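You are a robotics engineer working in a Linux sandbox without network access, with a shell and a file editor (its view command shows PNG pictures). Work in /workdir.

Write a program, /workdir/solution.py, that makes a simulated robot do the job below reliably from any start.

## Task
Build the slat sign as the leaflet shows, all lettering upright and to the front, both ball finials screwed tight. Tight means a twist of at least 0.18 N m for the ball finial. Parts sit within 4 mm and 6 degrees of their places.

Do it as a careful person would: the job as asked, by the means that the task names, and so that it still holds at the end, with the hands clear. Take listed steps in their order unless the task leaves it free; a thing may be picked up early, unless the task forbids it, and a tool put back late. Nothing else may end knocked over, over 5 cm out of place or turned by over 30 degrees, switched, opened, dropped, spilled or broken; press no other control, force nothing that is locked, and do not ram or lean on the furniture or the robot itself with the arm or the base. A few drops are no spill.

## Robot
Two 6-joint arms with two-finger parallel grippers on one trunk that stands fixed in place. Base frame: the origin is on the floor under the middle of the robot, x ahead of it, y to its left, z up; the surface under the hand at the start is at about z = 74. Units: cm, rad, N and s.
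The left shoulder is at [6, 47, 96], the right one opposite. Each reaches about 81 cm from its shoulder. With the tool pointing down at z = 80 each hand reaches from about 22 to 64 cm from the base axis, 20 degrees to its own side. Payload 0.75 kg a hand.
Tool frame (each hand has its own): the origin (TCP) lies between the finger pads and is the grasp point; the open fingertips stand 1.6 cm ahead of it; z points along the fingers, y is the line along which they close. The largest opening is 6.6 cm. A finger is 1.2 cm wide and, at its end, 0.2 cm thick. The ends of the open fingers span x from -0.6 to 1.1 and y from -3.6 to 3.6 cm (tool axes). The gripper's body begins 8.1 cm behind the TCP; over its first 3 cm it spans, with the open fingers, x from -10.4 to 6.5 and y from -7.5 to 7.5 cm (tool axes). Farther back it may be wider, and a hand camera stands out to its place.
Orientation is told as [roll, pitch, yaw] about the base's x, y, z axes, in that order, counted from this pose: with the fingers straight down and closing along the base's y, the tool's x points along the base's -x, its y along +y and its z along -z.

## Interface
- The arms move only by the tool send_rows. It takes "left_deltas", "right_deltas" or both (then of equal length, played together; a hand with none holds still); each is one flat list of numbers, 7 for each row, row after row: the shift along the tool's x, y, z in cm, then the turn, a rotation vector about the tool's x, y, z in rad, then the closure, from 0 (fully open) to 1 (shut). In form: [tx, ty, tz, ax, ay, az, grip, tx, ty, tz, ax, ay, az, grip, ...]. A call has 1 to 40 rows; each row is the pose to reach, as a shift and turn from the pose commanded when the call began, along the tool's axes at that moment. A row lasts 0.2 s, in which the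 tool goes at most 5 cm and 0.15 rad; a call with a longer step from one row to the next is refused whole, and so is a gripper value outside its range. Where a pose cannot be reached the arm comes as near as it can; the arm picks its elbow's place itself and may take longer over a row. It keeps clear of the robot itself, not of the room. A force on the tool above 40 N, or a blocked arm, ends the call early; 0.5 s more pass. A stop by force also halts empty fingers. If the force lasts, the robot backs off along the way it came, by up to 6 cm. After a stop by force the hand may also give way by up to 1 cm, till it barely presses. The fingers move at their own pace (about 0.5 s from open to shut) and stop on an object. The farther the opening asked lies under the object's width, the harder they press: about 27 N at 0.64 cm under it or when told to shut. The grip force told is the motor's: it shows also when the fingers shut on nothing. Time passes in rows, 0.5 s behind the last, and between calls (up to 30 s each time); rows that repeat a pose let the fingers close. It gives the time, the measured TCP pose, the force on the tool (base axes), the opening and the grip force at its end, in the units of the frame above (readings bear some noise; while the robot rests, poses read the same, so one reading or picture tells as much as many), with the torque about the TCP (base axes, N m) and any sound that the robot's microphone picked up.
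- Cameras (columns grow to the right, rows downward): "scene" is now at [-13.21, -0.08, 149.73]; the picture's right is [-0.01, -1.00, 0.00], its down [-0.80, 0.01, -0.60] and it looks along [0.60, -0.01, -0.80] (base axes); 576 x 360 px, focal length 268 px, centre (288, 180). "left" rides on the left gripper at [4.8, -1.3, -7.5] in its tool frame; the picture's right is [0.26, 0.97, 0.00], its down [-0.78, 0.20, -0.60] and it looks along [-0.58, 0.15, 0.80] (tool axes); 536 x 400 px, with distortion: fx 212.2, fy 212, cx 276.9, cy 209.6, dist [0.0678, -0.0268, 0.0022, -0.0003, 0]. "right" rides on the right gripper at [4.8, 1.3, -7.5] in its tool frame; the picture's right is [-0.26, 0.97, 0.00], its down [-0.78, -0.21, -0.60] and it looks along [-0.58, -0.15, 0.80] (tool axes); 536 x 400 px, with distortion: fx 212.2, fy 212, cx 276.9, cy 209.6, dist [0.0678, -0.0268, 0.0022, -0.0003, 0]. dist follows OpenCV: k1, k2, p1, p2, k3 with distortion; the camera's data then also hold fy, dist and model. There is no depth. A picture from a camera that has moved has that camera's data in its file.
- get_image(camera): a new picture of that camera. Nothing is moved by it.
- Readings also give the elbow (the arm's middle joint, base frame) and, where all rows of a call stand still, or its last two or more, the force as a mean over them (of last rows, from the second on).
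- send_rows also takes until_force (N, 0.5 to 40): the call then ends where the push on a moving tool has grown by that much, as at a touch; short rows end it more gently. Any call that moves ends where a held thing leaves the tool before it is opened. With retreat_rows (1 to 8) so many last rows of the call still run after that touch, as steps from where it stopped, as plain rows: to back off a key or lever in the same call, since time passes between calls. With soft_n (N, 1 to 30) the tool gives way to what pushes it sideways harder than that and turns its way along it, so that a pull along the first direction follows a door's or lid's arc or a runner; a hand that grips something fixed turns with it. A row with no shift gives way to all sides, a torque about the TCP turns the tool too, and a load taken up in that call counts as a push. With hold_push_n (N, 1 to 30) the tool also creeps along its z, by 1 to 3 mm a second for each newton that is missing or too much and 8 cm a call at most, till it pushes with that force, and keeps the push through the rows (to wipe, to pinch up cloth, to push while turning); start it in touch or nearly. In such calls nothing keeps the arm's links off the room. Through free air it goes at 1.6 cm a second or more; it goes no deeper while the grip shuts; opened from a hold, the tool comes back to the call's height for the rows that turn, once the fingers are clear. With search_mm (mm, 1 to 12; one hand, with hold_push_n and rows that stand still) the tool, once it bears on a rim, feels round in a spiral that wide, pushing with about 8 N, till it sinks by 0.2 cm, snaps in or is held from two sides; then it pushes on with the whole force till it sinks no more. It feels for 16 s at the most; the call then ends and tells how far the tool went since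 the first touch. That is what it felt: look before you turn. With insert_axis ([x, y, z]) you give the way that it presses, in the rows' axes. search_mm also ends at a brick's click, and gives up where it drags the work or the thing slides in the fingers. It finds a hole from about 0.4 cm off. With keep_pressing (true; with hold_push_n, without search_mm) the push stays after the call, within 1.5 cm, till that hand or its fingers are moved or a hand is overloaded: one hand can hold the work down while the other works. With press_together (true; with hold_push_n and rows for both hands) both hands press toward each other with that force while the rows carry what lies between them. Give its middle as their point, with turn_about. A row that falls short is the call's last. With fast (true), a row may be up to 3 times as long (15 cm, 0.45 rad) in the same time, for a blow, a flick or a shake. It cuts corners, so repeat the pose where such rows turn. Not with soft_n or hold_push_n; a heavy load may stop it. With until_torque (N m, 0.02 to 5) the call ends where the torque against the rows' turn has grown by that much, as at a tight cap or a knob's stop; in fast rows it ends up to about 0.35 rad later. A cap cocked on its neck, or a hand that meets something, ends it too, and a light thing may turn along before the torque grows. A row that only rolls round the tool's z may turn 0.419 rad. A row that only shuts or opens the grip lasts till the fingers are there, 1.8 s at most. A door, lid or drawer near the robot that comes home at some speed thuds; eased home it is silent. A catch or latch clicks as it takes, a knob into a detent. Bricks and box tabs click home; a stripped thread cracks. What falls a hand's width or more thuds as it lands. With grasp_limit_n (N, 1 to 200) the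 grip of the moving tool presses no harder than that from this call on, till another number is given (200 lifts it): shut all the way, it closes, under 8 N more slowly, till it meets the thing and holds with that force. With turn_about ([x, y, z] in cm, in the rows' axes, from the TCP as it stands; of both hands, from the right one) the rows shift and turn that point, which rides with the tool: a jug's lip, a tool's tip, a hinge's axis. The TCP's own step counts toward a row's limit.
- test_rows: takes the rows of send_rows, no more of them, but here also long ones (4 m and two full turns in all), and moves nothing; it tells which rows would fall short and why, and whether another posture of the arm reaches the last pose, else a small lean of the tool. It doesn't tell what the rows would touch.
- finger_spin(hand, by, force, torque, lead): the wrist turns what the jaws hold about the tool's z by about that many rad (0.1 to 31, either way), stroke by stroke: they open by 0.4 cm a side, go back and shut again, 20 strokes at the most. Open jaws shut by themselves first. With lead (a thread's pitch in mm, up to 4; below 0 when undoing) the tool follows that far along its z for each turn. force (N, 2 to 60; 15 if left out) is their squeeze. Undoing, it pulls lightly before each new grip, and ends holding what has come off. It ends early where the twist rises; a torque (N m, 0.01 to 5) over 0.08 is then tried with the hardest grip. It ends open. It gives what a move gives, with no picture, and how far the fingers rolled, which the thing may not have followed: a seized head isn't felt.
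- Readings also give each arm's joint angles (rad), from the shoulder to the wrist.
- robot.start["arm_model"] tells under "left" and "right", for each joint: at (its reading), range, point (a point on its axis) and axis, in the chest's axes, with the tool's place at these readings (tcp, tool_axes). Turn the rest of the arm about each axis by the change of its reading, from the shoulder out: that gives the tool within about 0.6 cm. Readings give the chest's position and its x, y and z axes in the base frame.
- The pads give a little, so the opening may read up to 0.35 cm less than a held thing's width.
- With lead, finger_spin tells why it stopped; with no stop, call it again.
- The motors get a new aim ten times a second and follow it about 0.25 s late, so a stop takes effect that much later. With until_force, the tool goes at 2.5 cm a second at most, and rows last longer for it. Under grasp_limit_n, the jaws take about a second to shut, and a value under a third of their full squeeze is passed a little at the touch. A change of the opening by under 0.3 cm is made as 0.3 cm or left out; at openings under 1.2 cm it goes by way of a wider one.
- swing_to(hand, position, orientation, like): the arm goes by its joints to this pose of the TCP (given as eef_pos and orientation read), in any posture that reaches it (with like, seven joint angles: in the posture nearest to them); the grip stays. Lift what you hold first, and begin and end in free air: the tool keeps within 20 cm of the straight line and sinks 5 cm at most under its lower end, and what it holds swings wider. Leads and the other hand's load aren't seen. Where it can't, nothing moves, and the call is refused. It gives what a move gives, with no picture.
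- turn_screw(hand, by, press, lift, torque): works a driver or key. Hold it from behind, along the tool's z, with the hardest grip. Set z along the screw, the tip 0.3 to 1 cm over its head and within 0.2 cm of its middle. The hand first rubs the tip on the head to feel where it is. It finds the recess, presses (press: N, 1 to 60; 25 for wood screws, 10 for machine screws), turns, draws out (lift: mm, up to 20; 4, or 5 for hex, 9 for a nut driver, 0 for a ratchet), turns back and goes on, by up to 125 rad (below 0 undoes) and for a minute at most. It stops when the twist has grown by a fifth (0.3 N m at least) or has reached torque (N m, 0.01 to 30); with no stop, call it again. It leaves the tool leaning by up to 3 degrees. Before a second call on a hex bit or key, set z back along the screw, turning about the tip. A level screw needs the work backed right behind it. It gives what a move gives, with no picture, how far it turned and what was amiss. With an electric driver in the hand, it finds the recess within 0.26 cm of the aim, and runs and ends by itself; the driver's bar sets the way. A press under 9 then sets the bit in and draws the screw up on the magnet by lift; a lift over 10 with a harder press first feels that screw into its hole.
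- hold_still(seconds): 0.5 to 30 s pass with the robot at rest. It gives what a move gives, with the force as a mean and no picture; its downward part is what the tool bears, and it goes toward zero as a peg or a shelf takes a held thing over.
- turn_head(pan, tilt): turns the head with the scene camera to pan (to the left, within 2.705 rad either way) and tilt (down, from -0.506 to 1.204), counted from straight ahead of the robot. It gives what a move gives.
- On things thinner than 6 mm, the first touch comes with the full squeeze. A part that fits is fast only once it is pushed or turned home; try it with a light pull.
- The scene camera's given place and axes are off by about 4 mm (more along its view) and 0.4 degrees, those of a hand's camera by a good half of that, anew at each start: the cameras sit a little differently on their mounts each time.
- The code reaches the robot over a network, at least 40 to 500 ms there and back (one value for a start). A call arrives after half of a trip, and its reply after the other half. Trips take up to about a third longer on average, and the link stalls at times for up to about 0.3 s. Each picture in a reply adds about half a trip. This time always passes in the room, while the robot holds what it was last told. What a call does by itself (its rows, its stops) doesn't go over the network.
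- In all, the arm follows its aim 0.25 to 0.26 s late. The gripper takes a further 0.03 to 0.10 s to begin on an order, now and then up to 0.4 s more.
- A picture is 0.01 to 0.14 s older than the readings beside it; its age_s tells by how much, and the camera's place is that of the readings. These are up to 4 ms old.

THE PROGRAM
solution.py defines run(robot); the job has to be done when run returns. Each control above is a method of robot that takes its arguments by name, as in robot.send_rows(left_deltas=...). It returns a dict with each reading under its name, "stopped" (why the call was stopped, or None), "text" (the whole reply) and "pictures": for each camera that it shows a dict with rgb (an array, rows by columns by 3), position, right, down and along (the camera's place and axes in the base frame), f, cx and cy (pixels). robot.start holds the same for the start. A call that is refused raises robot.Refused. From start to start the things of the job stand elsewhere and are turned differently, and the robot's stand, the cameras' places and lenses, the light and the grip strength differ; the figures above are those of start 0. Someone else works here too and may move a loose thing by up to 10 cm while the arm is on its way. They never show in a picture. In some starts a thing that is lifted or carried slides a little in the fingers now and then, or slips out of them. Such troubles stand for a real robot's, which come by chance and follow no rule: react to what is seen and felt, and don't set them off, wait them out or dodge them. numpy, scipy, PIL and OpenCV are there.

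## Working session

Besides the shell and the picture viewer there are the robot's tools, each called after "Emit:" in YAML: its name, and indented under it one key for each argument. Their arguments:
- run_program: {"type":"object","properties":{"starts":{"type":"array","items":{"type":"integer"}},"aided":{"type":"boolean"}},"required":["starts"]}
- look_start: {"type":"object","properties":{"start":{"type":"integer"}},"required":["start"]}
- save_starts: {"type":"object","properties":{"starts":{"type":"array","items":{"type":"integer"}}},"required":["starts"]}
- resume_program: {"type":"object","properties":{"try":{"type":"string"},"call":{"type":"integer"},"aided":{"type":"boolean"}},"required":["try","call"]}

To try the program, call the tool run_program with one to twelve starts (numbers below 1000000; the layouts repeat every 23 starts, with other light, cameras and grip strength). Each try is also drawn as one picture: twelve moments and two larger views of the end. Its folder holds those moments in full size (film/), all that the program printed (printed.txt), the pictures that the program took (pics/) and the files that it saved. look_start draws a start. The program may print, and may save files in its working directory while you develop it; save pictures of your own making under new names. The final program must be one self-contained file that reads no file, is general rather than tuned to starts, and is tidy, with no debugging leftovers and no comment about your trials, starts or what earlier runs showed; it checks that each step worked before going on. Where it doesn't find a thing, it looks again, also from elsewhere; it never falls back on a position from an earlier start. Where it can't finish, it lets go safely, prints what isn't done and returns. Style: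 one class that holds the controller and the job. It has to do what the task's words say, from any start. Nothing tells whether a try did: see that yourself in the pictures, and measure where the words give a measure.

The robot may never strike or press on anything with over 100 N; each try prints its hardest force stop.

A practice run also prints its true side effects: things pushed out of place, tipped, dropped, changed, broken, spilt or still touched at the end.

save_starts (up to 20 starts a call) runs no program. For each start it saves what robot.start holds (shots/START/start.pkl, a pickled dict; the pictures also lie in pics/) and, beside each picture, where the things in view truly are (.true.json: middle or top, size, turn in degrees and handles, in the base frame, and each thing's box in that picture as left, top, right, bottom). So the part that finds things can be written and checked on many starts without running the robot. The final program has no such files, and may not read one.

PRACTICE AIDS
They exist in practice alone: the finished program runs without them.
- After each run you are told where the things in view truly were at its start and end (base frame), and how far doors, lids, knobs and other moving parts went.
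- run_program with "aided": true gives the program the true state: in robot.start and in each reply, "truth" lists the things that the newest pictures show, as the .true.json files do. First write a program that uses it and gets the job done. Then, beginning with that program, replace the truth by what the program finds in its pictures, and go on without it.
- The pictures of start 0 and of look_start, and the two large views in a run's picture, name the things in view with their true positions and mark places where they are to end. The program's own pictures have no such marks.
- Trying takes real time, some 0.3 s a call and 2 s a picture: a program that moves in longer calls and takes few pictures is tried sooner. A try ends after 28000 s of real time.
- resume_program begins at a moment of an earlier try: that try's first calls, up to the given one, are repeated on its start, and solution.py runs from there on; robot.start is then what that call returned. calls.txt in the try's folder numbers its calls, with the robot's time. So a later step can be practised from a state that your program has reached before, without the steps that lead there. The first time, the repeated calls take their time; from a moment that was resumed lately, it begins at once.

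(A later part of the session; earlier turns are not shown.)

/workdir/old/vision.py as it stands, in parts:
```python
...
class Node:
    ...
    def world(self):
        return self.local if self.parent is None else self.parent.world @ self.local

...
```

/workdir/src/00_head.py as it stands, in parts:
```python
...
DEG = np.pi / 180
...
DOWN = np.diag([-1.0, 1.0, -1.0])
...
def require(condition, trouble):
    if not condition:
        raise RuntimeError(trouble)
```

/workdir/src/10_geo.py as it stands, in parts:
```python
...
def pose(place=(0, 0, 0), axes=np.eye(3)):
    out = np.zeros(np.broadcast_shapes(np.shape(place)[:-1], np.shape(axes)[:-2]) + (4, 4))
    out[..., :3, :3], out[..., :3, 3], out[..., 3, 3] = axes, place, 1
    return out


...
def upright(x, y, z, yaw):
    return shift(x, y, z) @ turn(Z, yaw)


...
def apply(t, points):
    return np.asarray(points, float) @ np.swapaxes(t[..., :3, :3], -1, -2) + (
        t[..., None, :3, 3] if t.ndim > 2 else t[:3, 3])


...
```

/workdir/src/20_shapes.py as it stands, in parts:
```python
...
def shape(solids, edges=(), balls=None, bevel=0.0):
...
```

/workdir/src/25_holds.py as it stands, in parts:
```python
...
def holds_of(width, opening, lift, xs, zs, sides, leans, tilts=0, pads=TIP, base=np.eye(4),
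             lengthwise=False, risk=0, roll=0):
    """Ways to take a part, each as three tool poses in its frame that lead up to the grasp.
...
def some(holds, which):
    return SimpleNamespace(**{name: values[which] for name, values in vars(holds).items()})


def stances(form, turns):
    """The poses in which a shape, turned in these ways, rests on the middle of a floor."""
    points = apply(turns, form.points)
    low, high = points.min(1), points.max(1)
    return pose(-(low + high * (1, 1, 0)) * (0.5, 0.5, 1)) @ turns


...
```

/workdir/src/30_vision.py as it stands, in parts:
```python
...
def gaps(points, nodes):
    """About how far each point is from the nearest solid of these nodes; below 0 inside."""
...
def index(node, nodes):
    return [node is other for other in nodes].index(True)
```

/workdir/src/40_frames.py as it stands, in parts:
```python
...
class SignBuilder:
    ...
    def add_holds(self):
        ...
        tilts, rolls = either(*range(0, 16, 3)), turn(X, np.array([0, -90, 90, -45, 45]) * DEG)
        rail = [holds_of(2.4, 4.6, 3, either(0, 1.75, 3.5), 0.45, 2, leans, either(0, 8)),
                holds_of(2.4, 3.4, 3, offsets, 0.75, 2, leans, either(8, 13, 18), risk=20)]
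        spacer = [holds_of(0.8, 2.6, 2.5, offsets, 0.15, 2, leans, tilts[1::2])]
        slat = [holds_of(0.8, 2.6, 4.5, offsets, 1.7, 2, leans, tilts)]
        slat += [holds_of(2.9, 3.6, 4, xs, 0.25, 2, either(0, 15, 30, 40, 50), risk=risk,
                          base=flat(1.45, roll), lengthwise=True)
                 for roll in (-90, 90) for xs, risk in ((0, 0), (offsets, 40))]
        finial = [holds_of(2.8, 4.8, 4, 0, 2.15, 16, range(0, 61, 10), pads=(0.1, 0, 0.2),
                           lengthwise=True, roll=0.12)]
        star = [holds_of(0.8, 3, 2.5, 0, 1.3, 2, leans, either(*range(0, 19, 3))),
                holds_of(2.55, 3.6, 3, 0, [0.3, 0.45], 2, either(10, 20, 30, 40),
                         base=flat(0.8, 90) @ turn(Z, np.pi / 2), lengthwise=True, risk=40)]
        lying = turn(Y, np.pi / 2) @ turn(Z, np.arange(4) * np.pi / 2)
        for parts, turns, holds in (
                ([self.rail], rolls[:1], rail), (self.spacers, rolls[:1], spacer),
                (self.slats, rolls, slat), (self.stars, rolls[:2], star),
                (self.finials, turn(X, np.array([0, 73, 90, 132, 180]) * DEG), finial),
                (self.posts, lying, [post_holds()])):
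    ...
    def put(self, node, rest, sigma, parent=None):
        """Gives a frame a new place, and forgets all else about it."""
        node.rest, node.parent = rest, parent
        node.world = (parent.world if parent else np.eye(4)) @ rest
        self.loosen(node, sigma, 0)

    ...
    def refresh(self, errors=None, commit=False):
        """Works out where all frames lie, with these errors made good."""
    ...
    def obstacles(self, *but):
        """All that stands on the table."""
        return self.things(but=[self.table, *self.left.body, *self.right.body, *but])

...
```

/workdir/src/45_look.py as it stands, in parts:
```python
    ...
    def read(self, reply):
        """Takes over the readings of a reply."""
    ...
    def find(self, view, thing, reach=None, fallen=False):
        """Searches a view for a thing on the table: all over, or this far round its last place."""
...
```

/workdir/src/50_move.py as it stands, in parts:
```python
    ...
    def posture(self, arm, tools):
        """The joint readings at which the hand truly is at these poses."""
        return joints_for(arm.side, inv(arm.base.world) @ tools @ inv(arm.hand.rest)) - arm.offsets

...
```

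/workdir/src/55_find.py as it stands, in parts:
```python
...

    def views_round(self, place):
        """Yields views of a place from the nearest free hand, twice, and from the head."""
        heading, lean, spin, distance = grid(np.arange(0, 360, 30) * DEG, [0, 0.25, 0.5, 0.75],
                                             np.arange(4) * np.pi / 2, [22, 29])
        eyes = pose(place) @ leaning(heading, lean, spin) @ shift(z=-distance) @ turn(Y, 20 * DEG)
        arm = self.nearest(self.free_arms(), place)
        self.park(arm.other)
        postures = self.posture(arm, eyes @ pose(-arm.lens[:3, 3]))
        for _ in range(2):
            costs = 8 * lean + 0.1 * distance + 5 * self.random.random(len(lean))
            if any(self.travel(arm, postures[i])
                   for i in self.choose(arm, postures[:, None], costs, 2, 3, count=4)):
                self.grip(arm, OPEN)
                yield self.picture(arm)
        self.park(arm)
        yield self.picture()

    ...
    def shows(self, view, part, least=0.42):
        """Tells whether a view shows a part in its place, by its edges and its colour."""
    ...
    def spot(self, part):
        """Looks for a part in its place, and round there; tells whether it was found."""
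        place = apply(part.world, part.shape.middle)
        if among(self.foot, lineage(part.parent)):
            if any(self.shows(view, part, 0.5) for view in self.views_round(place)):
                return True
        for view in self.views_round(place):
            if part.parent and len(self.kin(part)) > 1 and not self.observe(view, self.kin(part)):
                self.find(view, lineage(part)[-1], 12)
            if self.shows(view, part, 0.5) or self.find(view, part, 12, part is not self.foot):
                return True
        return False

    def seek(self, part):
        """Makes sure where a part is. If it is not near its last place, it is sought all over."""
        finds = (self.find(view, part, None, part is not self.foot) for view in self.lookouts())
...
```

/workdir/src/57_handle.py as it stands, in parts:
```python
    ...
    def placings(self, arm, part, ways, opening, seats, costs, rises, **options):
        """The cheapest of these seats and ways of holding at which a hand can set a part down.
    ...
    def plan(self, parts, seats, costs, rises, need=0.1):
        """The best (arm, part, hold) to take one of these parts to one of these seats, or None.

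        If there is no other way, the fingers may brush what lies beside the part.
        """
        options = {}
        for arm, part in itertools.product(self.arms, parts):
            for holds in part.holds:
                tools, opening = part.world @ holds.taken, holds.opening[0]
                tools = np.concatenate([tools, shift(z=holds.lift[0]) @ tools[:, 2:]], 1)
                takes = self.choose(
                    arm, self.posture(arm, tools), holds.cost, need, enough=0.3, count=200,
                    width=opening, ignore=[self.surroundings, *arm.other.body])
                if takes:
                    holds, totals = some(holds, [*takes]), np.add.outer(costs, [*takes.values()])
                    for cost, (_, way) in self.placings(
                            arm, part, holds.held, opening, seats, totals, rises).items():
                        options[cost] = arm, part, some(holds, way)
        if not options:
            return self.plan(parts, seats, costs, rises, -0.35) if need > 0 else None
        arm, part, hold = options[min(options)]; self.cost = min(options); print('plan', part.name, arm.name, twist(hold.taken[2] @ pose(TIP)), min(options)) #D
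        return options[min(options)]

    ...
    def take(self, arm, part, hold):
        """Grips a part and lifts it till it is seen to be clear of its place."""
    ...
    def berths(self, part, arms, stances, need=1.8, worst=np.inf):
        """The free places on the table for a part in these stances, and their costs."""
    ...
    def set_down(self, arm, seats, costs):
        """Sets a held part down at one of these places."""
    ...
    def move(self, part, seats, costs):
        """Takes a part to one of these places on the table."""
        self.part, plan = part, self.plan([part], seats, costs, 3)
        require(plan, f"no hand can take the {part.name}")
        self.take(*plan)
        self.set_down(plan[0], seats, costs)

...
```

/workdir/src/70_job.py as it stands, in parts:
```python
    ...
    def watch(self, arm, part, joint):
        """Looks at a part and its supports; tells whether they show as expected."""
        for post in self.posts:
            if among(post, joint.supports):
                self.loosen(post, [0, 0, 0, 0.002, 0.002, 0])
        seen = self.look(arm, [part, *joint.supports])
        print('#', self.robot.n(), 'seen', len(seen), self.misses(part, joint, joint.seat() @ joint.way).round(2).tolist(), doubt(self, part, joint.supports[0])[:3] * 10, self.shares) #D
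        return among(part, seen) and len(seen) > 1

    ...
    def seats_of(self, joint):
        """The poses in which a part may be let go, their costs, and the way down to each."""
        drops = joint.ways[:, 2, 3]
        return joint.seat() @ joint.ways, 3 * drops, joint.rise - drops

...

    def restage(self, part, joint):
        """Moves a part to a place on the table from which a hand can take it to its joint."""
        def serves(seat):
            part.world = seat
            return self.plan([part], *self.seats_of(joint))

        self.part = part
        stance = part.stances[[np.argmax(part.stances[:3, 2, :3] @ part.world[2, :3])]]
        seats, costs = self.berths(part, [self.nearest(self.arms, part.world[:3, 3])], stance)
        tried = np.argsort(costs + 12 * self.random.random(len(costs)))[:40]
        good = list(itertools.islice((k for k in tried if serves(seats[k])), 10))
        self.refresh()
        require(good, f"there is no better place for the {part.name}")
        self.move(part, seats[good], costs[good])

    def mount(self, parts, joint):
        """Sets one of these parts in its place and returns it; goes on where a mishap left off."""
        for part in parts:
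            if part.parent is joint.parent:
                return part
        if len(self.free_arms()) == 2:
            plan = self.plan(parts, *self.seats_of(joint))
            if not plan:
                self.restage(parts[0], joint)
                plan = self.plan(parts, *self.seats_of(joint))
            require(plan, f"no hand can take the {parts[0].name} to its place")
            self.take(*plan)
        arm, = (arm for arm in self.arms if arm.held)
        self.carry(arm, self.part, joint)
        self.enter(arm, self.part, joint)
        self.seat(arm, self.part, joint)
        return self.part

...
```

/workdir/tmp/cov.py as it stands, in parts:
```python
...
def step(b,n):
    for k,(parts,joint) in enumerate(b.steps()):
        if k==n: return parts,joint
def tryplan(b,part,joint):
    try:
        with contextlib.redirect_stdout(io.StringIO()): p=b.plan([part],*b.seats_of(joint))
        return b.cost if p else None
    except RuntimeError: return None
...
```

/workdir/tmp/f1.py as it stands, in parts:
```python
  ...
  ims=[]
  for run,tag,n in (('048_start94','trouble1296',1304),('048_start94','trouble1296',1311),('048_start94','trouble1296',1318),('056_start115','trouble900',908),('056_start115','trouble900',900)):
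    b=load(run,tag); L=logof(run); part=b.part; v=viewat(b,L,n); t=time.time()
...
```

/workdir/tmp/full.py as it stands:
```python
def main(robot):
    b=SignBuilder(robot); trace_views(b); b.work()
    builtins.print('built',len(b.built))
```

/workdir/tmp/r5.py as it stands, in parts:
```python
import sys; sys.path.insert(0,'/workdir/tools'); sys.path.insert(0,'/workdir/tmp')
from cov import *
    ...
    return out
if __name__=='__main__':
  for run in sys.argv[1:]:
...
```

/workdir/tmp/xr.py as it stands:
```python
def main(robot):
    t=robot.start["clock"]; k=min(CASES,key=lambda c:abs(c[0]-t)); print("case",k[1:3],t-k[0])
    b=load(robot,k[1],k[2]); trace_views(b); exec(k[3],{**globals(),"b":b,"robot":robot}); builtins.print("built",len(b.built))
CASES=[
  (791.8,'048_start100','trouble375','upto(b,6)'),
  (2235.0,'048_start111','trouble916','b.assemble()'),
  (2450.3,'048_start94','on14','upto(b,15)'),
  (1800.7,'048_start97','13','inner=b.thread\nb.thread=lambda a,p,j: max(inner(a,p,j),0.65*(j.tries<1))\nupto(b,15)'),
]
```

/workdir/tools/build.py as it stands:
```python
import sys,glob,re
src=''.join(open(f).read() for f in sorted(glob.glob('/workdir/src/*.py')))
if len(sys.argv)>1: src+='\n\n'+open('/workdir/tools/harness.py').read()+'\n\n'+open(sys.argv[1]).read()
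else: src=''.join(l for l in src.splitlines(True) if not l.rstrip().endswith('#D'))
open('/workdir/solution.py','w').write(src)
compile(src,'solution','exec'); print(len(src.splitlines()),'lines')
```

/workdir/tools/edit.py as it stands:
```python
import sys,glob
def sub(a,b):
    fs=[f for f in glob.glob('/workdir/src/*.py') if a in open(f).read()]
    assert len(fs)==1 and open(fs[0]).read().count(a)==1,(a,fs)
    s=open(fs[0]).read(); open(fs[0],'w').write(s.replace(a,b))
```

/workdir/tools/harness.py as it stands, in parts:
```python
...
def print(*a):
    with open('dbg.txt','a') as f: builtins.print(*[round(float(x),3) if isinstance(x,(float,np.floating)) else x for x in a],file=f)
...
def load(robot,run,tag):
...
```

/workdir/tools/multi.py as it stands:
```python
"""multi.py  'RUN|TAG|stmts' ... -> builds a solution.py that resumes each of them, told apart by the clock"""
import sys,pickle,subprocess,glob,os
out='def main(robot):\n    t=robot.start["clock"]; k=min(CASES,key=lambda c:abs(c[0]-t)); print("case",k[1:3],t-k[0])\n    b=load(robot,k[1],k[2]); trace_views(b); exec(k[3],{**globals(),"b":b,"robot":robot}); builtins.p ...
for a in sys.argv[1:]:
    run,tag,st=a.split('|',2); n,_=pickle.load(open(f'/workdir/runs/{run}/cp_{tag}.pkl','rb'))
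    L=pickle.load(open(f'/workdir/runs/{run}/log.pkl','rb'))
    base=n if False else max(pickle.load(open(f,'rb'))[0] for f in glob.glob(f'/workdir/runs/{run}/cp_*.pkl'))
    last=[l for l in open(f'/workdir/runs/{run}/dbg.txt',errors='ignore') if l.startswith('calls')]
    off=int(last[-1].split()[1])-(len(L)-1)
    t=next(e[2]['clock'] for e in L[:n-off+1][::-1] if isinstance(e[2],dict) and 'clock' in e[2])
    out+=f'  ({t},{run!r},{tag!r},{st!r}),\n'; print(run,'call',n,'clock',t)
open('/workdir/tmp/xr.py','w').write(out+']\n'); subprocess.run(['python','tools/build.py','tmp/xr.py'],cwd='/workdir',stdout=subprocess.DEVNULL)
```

View /workdir/tmp/a.jpg

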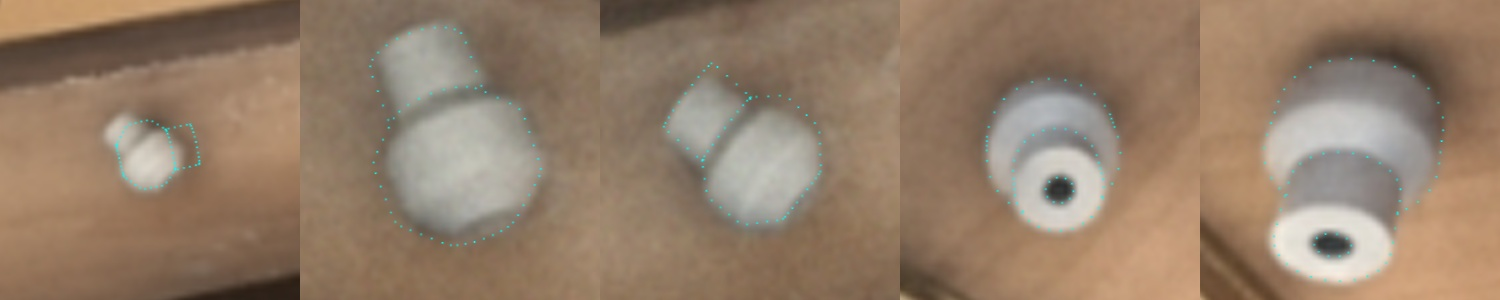

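```bash
cd /workdir; cat > tmp/ed.py <<'E'
import sys; sys.path.insert(0,'/workdir/tools')
from edit import sub
sub("""        finial = [holds_of(2.8, 4.8, 4, 0, 2.15, 16, range(0, 61, 10), pads=(0.1, 0, 0.2),
                           lengthwise=True, roll=0.12)]
""","""        finial = [holds_of(2.8, 4.8, 4, 0, 2.15, sides, angles, pads=(0.1, 0, 0.2), lengthwise=True,
                           risk=risk, roll=0.12) for sides, angles, risk
                  in ((16, range(0, 61, 10), 0), (8, range(-180, 180, 12), 20))]
""")
sub("""    def views_round(self, place):
        \"\"\"Yields views of a place from the nearest free hand, twice, and from the head.\"\"\"
""","""    def views_round(self, place, distances=(22, 29)):
        \"\"\"Yields views of a place from the nearest free hand, twice, and from the head.\"\"\"
""")
sub("np.arange(4) * np.pi / 2, [22, 29])","np.arange(4) * np.pi / 2, distances)")
sub("""            if self.shows(view, part, 0.5) or self.find(view, part, 12, part is not self.foot):
                return True
""","""            if self.shows(view, part, 0.5) or self.find(view, part, 12, part is not self.foot):
                if part.world[2, 2] < 0.95:
                    place = apply(part.world, part.shape.middle)
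                    self.find(next(self.views_round(place, (17, 23))), part, 3, True)
                return True
""")
sub("""                    for cost, (_, way) in self.placings(
                            arm, part, holds.held, opening, seats, totals, rises).items():
                        options[cost] = arm, part, some(holds, way)
""","""                    for cost, (seat, way) in self.placings(
                            arm, part, holds.held, opening, seats, totals, rises).items():
                        options[cost] = arm, part, some(holds, way), seats[seat]
""")
sub("""The best (arm, part, hold) to take one of these parts to one of these seats, or None.""","""The best (arm, part, hold, seat) to take one of these parts to a seat, or None.""")
sub("        arm, part, hold = options[min(options)]; self.cost","        arm, part, hold, _ = options[min(options)]; self.cost")
sub("""        self.take(*plan)
        self.set_down""","""        self.take(*plan[:3])
        self.set_down""")
sub("""            self.take(*plan)
""","""            self.take(*plan[:3])
""")
import re,glob
f,=glob.glob('/workdir/src/70_job*'); s=open(f).read()
a=s.index("    def restage("); b=s.index("    def mount(")
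s=s[:a]+'''    def restage(self, part, joint):
        """Moves a part to a place on the table from which a hand can take it to its joint."""
        self.part = part
        seats, costs = self.berths(part, self.arms, part.stances[:3])
        for count in range(400, 4000, 150):
            few = self.random.permutation(np.argsort(costs)[:count])[:80]
            plan = self.plan([part], seats[few], costs[few], 3)
            if plan:
                part.world = plan[3]
                serves = self.plan([part], *self.seats_of(joint))
                self.refresh()
                if serves:
                    self.take(*plan[:3])
                    return self.set_down(plan[0], plan[3][None], np.zeros(1))

'''+s[b:]
open(f,'w').write(s)
sub("""        for post in self.posts:
            yield self.finials, joint(""","""        for post, finial in zip(sorted(self.posts, key=lambda p: -p.world[1, 3]), self.finials):
            yield [finial], joint(""")
E
python tmp/ed.py; cat > tmp/r7.py <<'E'
from r5 import *
def try_restage(b,part,joint):
    out={}
    b.take=lambda arm,p,h: out.update(arm=arm.name,lean=round(h.lean/DEG))
    b.set_down=lambda arm,seats,c: out.update(to=seats[0,:2,3].round().tolist(),z=seats[0,2,2].round(2),cost=round(b.cost))
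    t=time.time()
    try:
        with contextlib.redirect_stdout(io.StringIO()): b.restage(part,joint)
    except RuntimeError as e: out['err']=str(e)
    out['t']=round(time.time()-t); return out
if __name__=='__main__':
    b=load('049_start100','trouble422')
    parts,joint=step(b,3); part=parts[0]
    for k in range(2): print(try_restage(b,part,joint))
    rng=np.random.default_rng(0)
    for run,n in (('056_start115',13),('056_start117',14)):
      b=load(run,str(n)); (part,),joint=step(b,n); T=part.world.copy()
      for a in b.arms: a.q=b.posture(a,pose((24,52*a.side,107),DOWN))
      for st in (4,4,3,3,1,1,1,2,2):
        while 1:
            d=rng.uniform(3,10)*np.exp(2j*np.pi*rng.random()); P=upright(T[0,3]+d.real,T[1,3]+d.imag,74,rng.uniform(-3.14,3.14))@part.stances[st]
            if gaps(apply(P,part.shape.points),b.obstacles(part,b.surroundings)).min()>1: break
        b.put(part,P,0); b.refresh(); c=tryplan(b,part,joint)
        print(run,st,P[:2,3].round(),c and round(c),'' if c else try_restage(b,part,joint),flush=True)
E
python tmp/r7.py
```

```text
{'arm': 'left', 'lean': 0, 'to': [33.0, 40.0], 'z': np.float64(0.0), 'cost': 54, 't': 2}
{'arm': 'left', 'lean': 0, 'to': [35.0, 30.0], 'z': np.float64(0.0), 'cost': 54, 't': 2}
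056_start115 4 [31. 39.] None {'t': 2}
056_start115 4 [33. 29.] None {'arm': 'left', 'lean': -132, 'to': [32.0, 38.0], 'z': np.float64(0.0), 'cost': 41, 't': 0}
056_start115 3 [31. 26.] 42 
056_start115 3 [36. 22.] 38 
056_start115 1 [39. 34.] 5 
056_start115 1 [34. 30.] 5 
056_start115 1 [28. 33.] 34 
056_start115 2 [29. 30.] 30 
056_start115 2 [26. 35.] 30 
056_start117 4 [ 24. -45.] None {'t': 2}
056_start117 4 [ 22. -31.] None {'t': 1}
056_start117 3 [ 32. -41.] 37 
056_start117 3 [ 24. -38.] None {'t': 1}
056_start117 1 [ 25. -29.] 34 
056_start117 1 [ 28. -26.] 4 
056_start117 1 [ 28. -40.] 4 
056_start117 2 [ 32. -41.] 10 
056_start117 2 [ 32. -30.] None {'t': 1}
```

```bash
cd /workdir; cat > tmp/ed.py <<'E'
import re,glob
f,=glob.glob('/workdir/src/70_job*'); s=open(f).read()
a=s.index("    def restage("); b=s.index("    def mount(")
s=s[:a]+'''    def restage(self, part, joint):
        """Moves a part, if possible to a place from which a hand can take it to its joint."""
        def serves(seat):
            part.world = seat
            onward = self.plan([part], *self.seats_of(joint))
            self.refresh()
            return onward

        seats, costs = self.berths(part, self.arms, part.stances[:3])
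        samples = (self.random.permutation(np.argsort(costs)[:count])[:80]
                   for count in range(400, 4000, 150))
        plans = filter(None, (self.plan([part], seats[few], costs[few], 3) for few in samples))
        seat = next((plan[3] for plan in plans if serves(plan[3])), None)
        self.move(part, *((seats, costs) if seat is None else (seat[None], np.zeros(1))))

'''+s[b:]
open(f,'w').write(s)
E
python tmp/ed.py; cat > tmp/r7.py <<'E'
from r5 import *
def try_restage(b,part,joint):
    out=[]; t=time.time(); last={}
    def take(arm,p,h): out.append((arm.name[0],round(h.lean/DEG))); last['h']=h
    def down(arm,seats,c):
        h=last['h']; k=[*b.placings(arm,part,h.held[None],h.opening,seats,c,3).values()][0][0]
        b.put(part,seats[k],0); b.refresh(); out.append((seats[k,:2,3].round().tolist(),round(float(seats[k,2,2]),2)))
    b.take,b.set_down=take,down
    for _ in range(3):
      try:
        with contextlib.redirect_stdout(io.StringIO()): b.restage(part,joint)
      except RuntimeError as e: out.append(str(e)); break
      c=tryplan(b,part,joint)
      if c: out.append(f'OK {c:.0f}'); break
    return out,round(time.time()-t)
if __name__=='__main__':
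    rng=np.random.default_rng(0)
    for run,n in (('056_start115',13),('056_start117',14)):
      b=load(run,str(n)); (part,),joint=step(b,n); T=part.world.copy()
      for a in b.arms: a.q=b.posture(a,pose((24,52*a.side,107),DOWN))
      for st in (4,4,4,4,3,3,1,2,2):
        while 1:
            d=rng.uniform(3,10)*np.exp(2j*np.pi*rng.random()); P=upright(T[0,3]+d.real,T[1,3]+d.imag,74,rng.uniform(-3.14,3.14))@part.stances[st]
            if gaps(apply(P,part.shape.points),b.obstacles(part,b.surroundings)).min()>1: break
        b.put(part,P,0); b.refresh(); c=tryplan(b,part,joint)
        print(run,st,P[:2,3].round(),c and round(c),'' if c else try_restage(b,part,joint),flush=True)
E
/usr/bin/time -v python tmp/r7.py 2>&1 | grep "start1\|Maximum res\|Error"
```

```text
(no output)
```

```bash
cd /workdir; python tmp/r7.py 2>&1 | cut -c1-220
```

```text
056_start115 4 [31. 39.] None (['no hand can take the finial'], 7)
056_start115 4 [33. 29.] None ([('l', -132), ([32.0, 38.0], 0.0), 'OK 41'], 0)
056_start115 4 [31. 25.] None (['no hand can take the finial'], 5)
056_start115 4 [36. 23.] None ([('l', -132), ([32.0, 40.0], 0.0), 'OK 30'], 0)
056_start115 3 [40. 34.] 38 
056_start115 3 [34. 30.] 38 
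056_start115 1 [28. 33.] 34 
056_start115 2 [29. 30.] 30 
056_start115 2 [26. 35.] 30 
056_start117 4 [ 24. -45.] None (['no hand can take the finial'], 7)
056_start117 4 [ 22. -31.] None (['no hand can take the finial'], 2)
056_start117 4 [ 33. -40.] None (['no hand can take the finial'], 11)
056_start117 4 [ 23. -38.] None (['no hand can take the finial'], 2)
056_start117 3 [ 25. -29.] None (['no hand can take the finial'], 4)
056_start117 3 [ 28. -26.] 37 
056_start117 1 [ 28. -40.] 4 
056_start117 2 [ 32. -41.] 10 
056_start117 2 [ 32. -30.] None (['no hand can take the finial'], 2)
```

```bash
cd /workdir; cat > tmp/ed.py <<'E'
import sys; sys.path.insert(0,'/workdir/tools')
from edit import sub
sub("""        finial = [holds_of(2.8, 4.8, 4, 0, 2.15, sides, angles, pads=(0.1, 0, 0.2), lengthwise=True,
                           risk=risk, roll=0.12) for sides, angles, risk
                  in ((16, range(0, 61, 10), 0), (8, range(-180, 180, 12), 20))]
""","""        finial = [holds_of(2.8, 4.8, 4, 0, 2.15, 16, range(0, 61, 10), pads=(0.1, 0, 0.2),
                           lengthwise=True, roll=0.12),
                  holds_of(2.8, 4.2, 4, 0, 2.05, 12, range(-180, 180, 10), pads=(0.15, 0, 0.9),
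                           lengthwise=True, risk=20, roll=0.12)]
""")
E
python tmp/ed.py; python tmp/r7.py 2>&1 | cut -c1-220
```

```text
056_start115 4 [31. 39.] None ([('l', 140), ([32.0, 36.0], 0.0), 'OK 23'], 0)
056_start115 4 [33. 29.] None ([('l', -130), ([32.0, 40.0], 0.0), 'OK 23'], 0)
```

```bash
cd /workdir; cat > tmp/ed.py <<'E'
import sys; sys.path.insert(0,'/workdir/tools')
from edit import sub
sub("np.array([0, 73, 90, 132, 180])","np.array([0, 90, 180, 73, 132])")
import re,glob
f,=glob.glob('/workdir/src/70_job*'); s=open(f).read()
a=s.index("    def restage("); b=s.index("    def mount(")
s=s[:a]+'''    def restage(self, part, joint):
        """Moves a part, if possible to a place from which a hand can take it to its joint."""
        self.part, seat = part, None
        seats, costs = self.berths(part, self.arms, part.stances[:3])
        for count in range(400, 4000, 150):
            few = self.random.permutation(np.argsort(costs)[:count])[:80]
            plan = self.plan([part], seats[few], costs[few], 3)
            if plan:
                part.world = seat = plan[3]
                onward = self.plan([part], *self.seats_of(joint))
                self.refresh()
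                if onward:
                    break
        require(seat is not None, f"no hand can take the {part.name}")
        self.move(part, seat[None], np.zeros(1))

'''+s[b:]
open(f,'w').write(s)
E
python tmp/ed.py; sed -i 's/for st in (4,4,4,4,3,3,1,2,2)/for st in (2,2,2,2,4,4,3,1,1)/' tmp/r7.py; python tmp/r7.py 2>&1 | cut -c1-220
```

```text
056_start115 2 [31. 39.] None ([('l', 140), ([31.0, 33.0], 0.0), 'OK 23'], 1)
056_start115 2 [33. 29.] None ([('l', -130), ([32.0, 32.0], 0.0), 'OK 24'], 0)
056_start115 2 [31. 25.] None ([('l', 140), ([32.0, 38.0], -1.0), ('l', 140), ([32.0, 36.0], 0.0), 'OK 23'], 7)
056_start115 2 [36. 23.] None ([('l', -130), ([32.0, 42.0], 0.0), 'OK 23'], 0)
056_start115 4 [40. 34.] 26 
056_start115 4 [34. 30.] 26 
056_start115 3 [28. 33.] 25 
056_start115 1 [29. 30.] 23 
056_start115 1 [26. 35.] 25 
056_start117 2 [ 24. -45.] None ([('r', 140), ([38.0, -44.0], -1.0), ('r', 140), ([34.0, -40.0], -1.0), ('r', 140), ([40.0, -40.0], -1.0)], 24)
056_start117 2 [ 22. -31.] None ([('r', 140), ([36.0, -40.0], -1.0), ('r', 140), ([36.0, -40.0], -1.0), ('r', 140), ([34.0, -44.0], -1.0)], 22)
056_start117 2 [ 33. -40.] None ([('r', 140), ([42.0, -42.0], -1.0), ('r', 140), ([44.0, -42.0], -1.0), ('r', -130), ([41.0, -43.0], 0.0), 'OK 10'], 19)
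056_start117 2 [ 23. -38.] None ([('r', 140), ([36.0, -40.0], -1.0), ('r', -130), ([34.0, -42.0], 0.0), 'OK 26'], 4)
056_start117 4 [ 25. -29.] 49 
056_start117 4 [ 28. -26.] 26 
056_start117 3 [ 28. -40.] 4 
056_start117 1 [ 32. -41.] 10 
056_start117 1 [ 32. -30.] 31 
```

```bash
cd /workdir; python tmp/sv.py 056_start116 056_start123 2>&1 | grep -i "start\|^cross rail\|error\|File" | cut -c1-250; awk 'length>100 && !/#D$/' src/*.py; python tools/multi.py '056_start115|trouble900|b.persist(b.recover)
upto(b,15)'
```

```text
056_start116
cross rail scene True [(np.float32(0.49), [24.0, -18.0]), (np.float32(0.47), [24.0, -22.0]), (np.float32(0.39), [25.0, -26.0])] (0, array([0.87]), array([59])) [24.5, -19.0]
056_start123
cross rail scene True [(np.float32(0.45), [23.0, 9.0])] (0, array([0.63]), array([32])) [22.7, 8.9]
056_start115 call 900 clock 1856.1
```

Emit:
resume_program:
  try: "056_start115"
  call: 900

```text
start 115: the program ran to its end; ended at 2625 s after 576 calls; force stops 0; side effects: none; picture: runs/057_start115/film.png
truly, at the start (base frame, cm): sign foot middle [63.0, -7.2, 75.8], turned -77.0 degrees; grooved post middle [66.1, 19.7, 86.5], turned -79.0 degrees; grooved post middle [67.6, 11.8, 86.5], turned 101.0 degrees; spacer strip middle [37.9, -31.7, 75.6], turned -87.0 degrees; green slat middle [46.9, 15.3, 75.9], turned -80.0 degrees; spacer strip middle [41.8, -31.5, 75.6], turned -87.0 degrees; blue slat middle [35.1, 13.3, 75.9], turned -80.0 degrees; spacer strip middle [45.7, -31.2, 75.6], turned -87.0 degrees; white slat middle [50.8, 16.0, 75.9], turned -80.0 degrees; spacer strip middle [49.6, -31.0, 75.6], turned -87.0 degrees; yellow slat middle [39.0, 14.0, 75.9], turned -80.0 degrees; spacer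 strip middle [53.5, -30.8, 75.6], turned -87.0 degrees; red slat middle [42.9, 14.7, 75.9], turned -80.0 degrees; cross rail middle [50.2, -6.5, 74.7], turned -99.0 degrees; red star middle [64.0, -33.4, 77.3], turned -77.0 degrees; white star middle [65.6, -40.2, 77.3], turned -77.0 degrees
truly, at the end (base frame, cm): sign foot middle [28.4, 0.1, 75.8], turned -84.0 degrees; grooved post middle [27.6, 9.0, 86.9], turned -83.0 degrees; grooved post middle [29.3, -8.8, 86.9], turned 96.0 degrees; spacer strip middle [28.5, 0.0, 81.7], turned -85.0 degrees; green slat middle [28.5, 0.2, 79.8], turned -85.0 degrees; spacer strip middle [28.5, 0.2, 92.7], turned -85.0 degrees; blue slat middle [28.5, 0.1, 83.5], turned -85.0 degrees; spacer strip middle [28.4, 0.1, 85.3], turned 95.0 degrees; white slat middle [28.5, 0.1, 87.2], turned -85.0 degrees; spacer strip middle [28.5, 0.2, 78.0], turned -85.0 degrees; yellow slat middle [28.5, 0.2, 90.9], turned -85.0 degrees; spacer strip middle [28.5, 0.1, 89.0], turned -85.0 degrees; red slat middle [28.5, 0.2, 94.6], turned -85.0 degrees; cross rail middle [28.4, 0.0, 97.1], turned -85.0 degrees; red star middle [64.0, -33.4, 77.3], turned -77.0 degrees; white star middle [65.6, -40.2, 77.3], turned -77.0 degrees
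built 15
```

```bash
cd /workdir; grep -v "option\|vantage\|suspect\|seen\|regrip" runs/057_start115/dbg.txt | cut -c1-170 | head -50
```

```text
case ('056_start115', 'trouble900') 0.1
# 912 sought finial [40.02 25.84 77.2  -3.14 -0.16  0.  ] None
plan finial left [-0.   -0.47  2.58  0.68 -0.68  1.46] 13.501
plan finial left [-0.   -0.56  1.61  1.58  1.58 -0.91] 24.189
plan finial left [-0.   -0.47  2.58  0.68 -0.68  1.46] 29.101
# 916 near finial 11 (0, array([0.78]), array([63]))
# 919 near finial 4.5 (0, array([0.72]), array([67]))
take finial left short [ 0.   -0.04  0.02] width 2.62 33.2
# 927 held 2.62 [ 0.1   0.    0.9  -0.   -0.01 -0.  ] (0, array([0.78]), array([59]))
set finial [32.  33.6 75.3  0. ] [31.62 33.48 75.3  -0.19]
plan finial left [-0.   -0.56  1.61  1.58  1.58 -0.91] 24.189
# 941 near finial 11 (1, array([0.6]), array([48]))
# 944 near finial 4.5 (0, array([0.67]), array([56]))
take finial left short [-0.07  0.   -0.01] width 2.62 32.7
# 953 held 2.62 [ 0.19 -0.02  0.79 -0.08  0.01  0.  ] (2, array([0.64]), array([58]))
   path [-0.03  0.13 -0.26] [0.5, -0.6, 4.9]
in 1 [0.33]
down [-2.6, 1.9, -3.3] [[0.07, -0.12, 0.01]]
home [[0.06, -0.04, -0.01]]
after [-0.02 -0.01 -0.02 -0.01 -0.05 -0.  ]
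== checkpoint on13 call 1013 cpu 22
take post right short [-0.05  0.02 -0.05] width 2.34 32.9
   stroke 0.058 0.091 -2.659  [ 0.03  0.   -0.  ]
   stroke 0.029 0.098 -2.895  [-0.01  0.   -0.01]
   stroke 0.021 0.091 -2.885  [ 0.   -0.01 -0.  ]
   stroke 0.037 0.099 -2.892  [-0.01  0.02  0.  ]
   stroke 0.016 0.098 -2.903  [-0. -0.  0.]
   stroke 0.03 0.1 -2.89  [ 0.04 -0.02 -0.02]
   stroke 0.535 0.1 -1.144 [ 0.03 -0.02  0.03 -0.   -0.01 -0.   -0.03 -0.01  0.    0.   -0.01  0.01  0.51  0.56] [ 0.2   0.14 -0.02]
== checkpoint 14 call 1197 cpu 24
plan finial right [-0.15  0.    0.75  0.    3.14  0.  ] 0.0
# 1203 near finial 11 (1, array([0.73]), array([26]))
# 1206 near finial 4.5 (0, array([0.86]), array([28]))
take finial right short [-0.04 -0.01  0.04] width 2.49 33.6
# 1213 held 2.49 [0.1  0.01 0.13 0.05 0.01 0.  ] (1, array([0.76]), array([39]))
   path [-0.04 -0.   -0.28] [1.7, 4.3, 3.9]
in 1 [0.28]
down [1.6, 4.3, 3.1] [[0.02, 0.0, 0.02]]
home [[-0.07, 0.01, 0.03]]
after [-0.03 -0.    0.02 -0.1  -0.14  0.  ]
== checkpoint on14 call 1276 cpu 38
take post left short [-0.04 -0.14  0.14] width 2.35 32.9
   stroke 0.023 0.1 2.888  [-0.03 -0.01 -0.01]
   stroke 0.02 0.1 2.896  [0. 0. 0.]
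   stroke 0.019 0.1 2.898  [-0.02 -0.02  0.  ]
   stroke 0.015 0.1 2.894  [-0.02  0.01 -0.  ]
   stroke 0.025 0.1 2.895  [-0.02 -0.02  0.  ]
   stroke 0.02 0.1 2.89  [-0.03  0.01  0.  ]
   stroke 0.29 0.1 1.286 [ 0.    0.01 -0.02  0.03 -0.01  0.03  0.07  0.05  0.12  0.08  0.07  0.11  0.07  0.05  0.21  0.09  0.15  0.09  0.1   0.1   0.13  0.13  0.15  0.12 
== checkpoint 15 call 1476 cpu 41
```

```bash
cd /workdir; grep "stroke 0.29 " runs/057_start115/dbg.txt; for s in 117 118 119 120 121 122 124 125 126; do echo $s $(grep "   stroke" runs/056_start$s/dbg.txt | awk '{printf "%s ", ($2>0.1? $2 : ".")}'); done; python tools/build.py tmp/full.py; cp -r src old/src_058
```

```text
   stroke 0.29 0.1 1.286 [ 0.    0.01 -0.02  0.03 -0.01  0.03  0.07  0.05  0.12  0.08  0.07  0.11  0.07  0.05  0.21  0.09  0.15  0.09  0.1   0.1   0.13  0.13  0.15  0.12  0.15  0.17  0.23  0.28  0.3 ] [ 0.02 -0.05 -0.03]
117 . . . . . . 0.306 . . . . . . 0.283
118 . . . . . . 0.309 . . . . . . 0.263
119 . . . . . . 0.275 . . . . . . 0.279
120 . . . . . . 0.295 . . . . . . 0.275
121 . . . . . . 0.293 . . . . . . 0.289
122 . . . . . . 0.271 . . . . . . 0.262
124 . . . . . . 0.309 . . . . . . 0.265
125 . . . . . . 0.289 . . . . . . 0.287
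126 . . . . . . 0.225 0.206 0.211 0.216 . . . . . . 0.244 0.229 0.225 0.26
2389 lines
```

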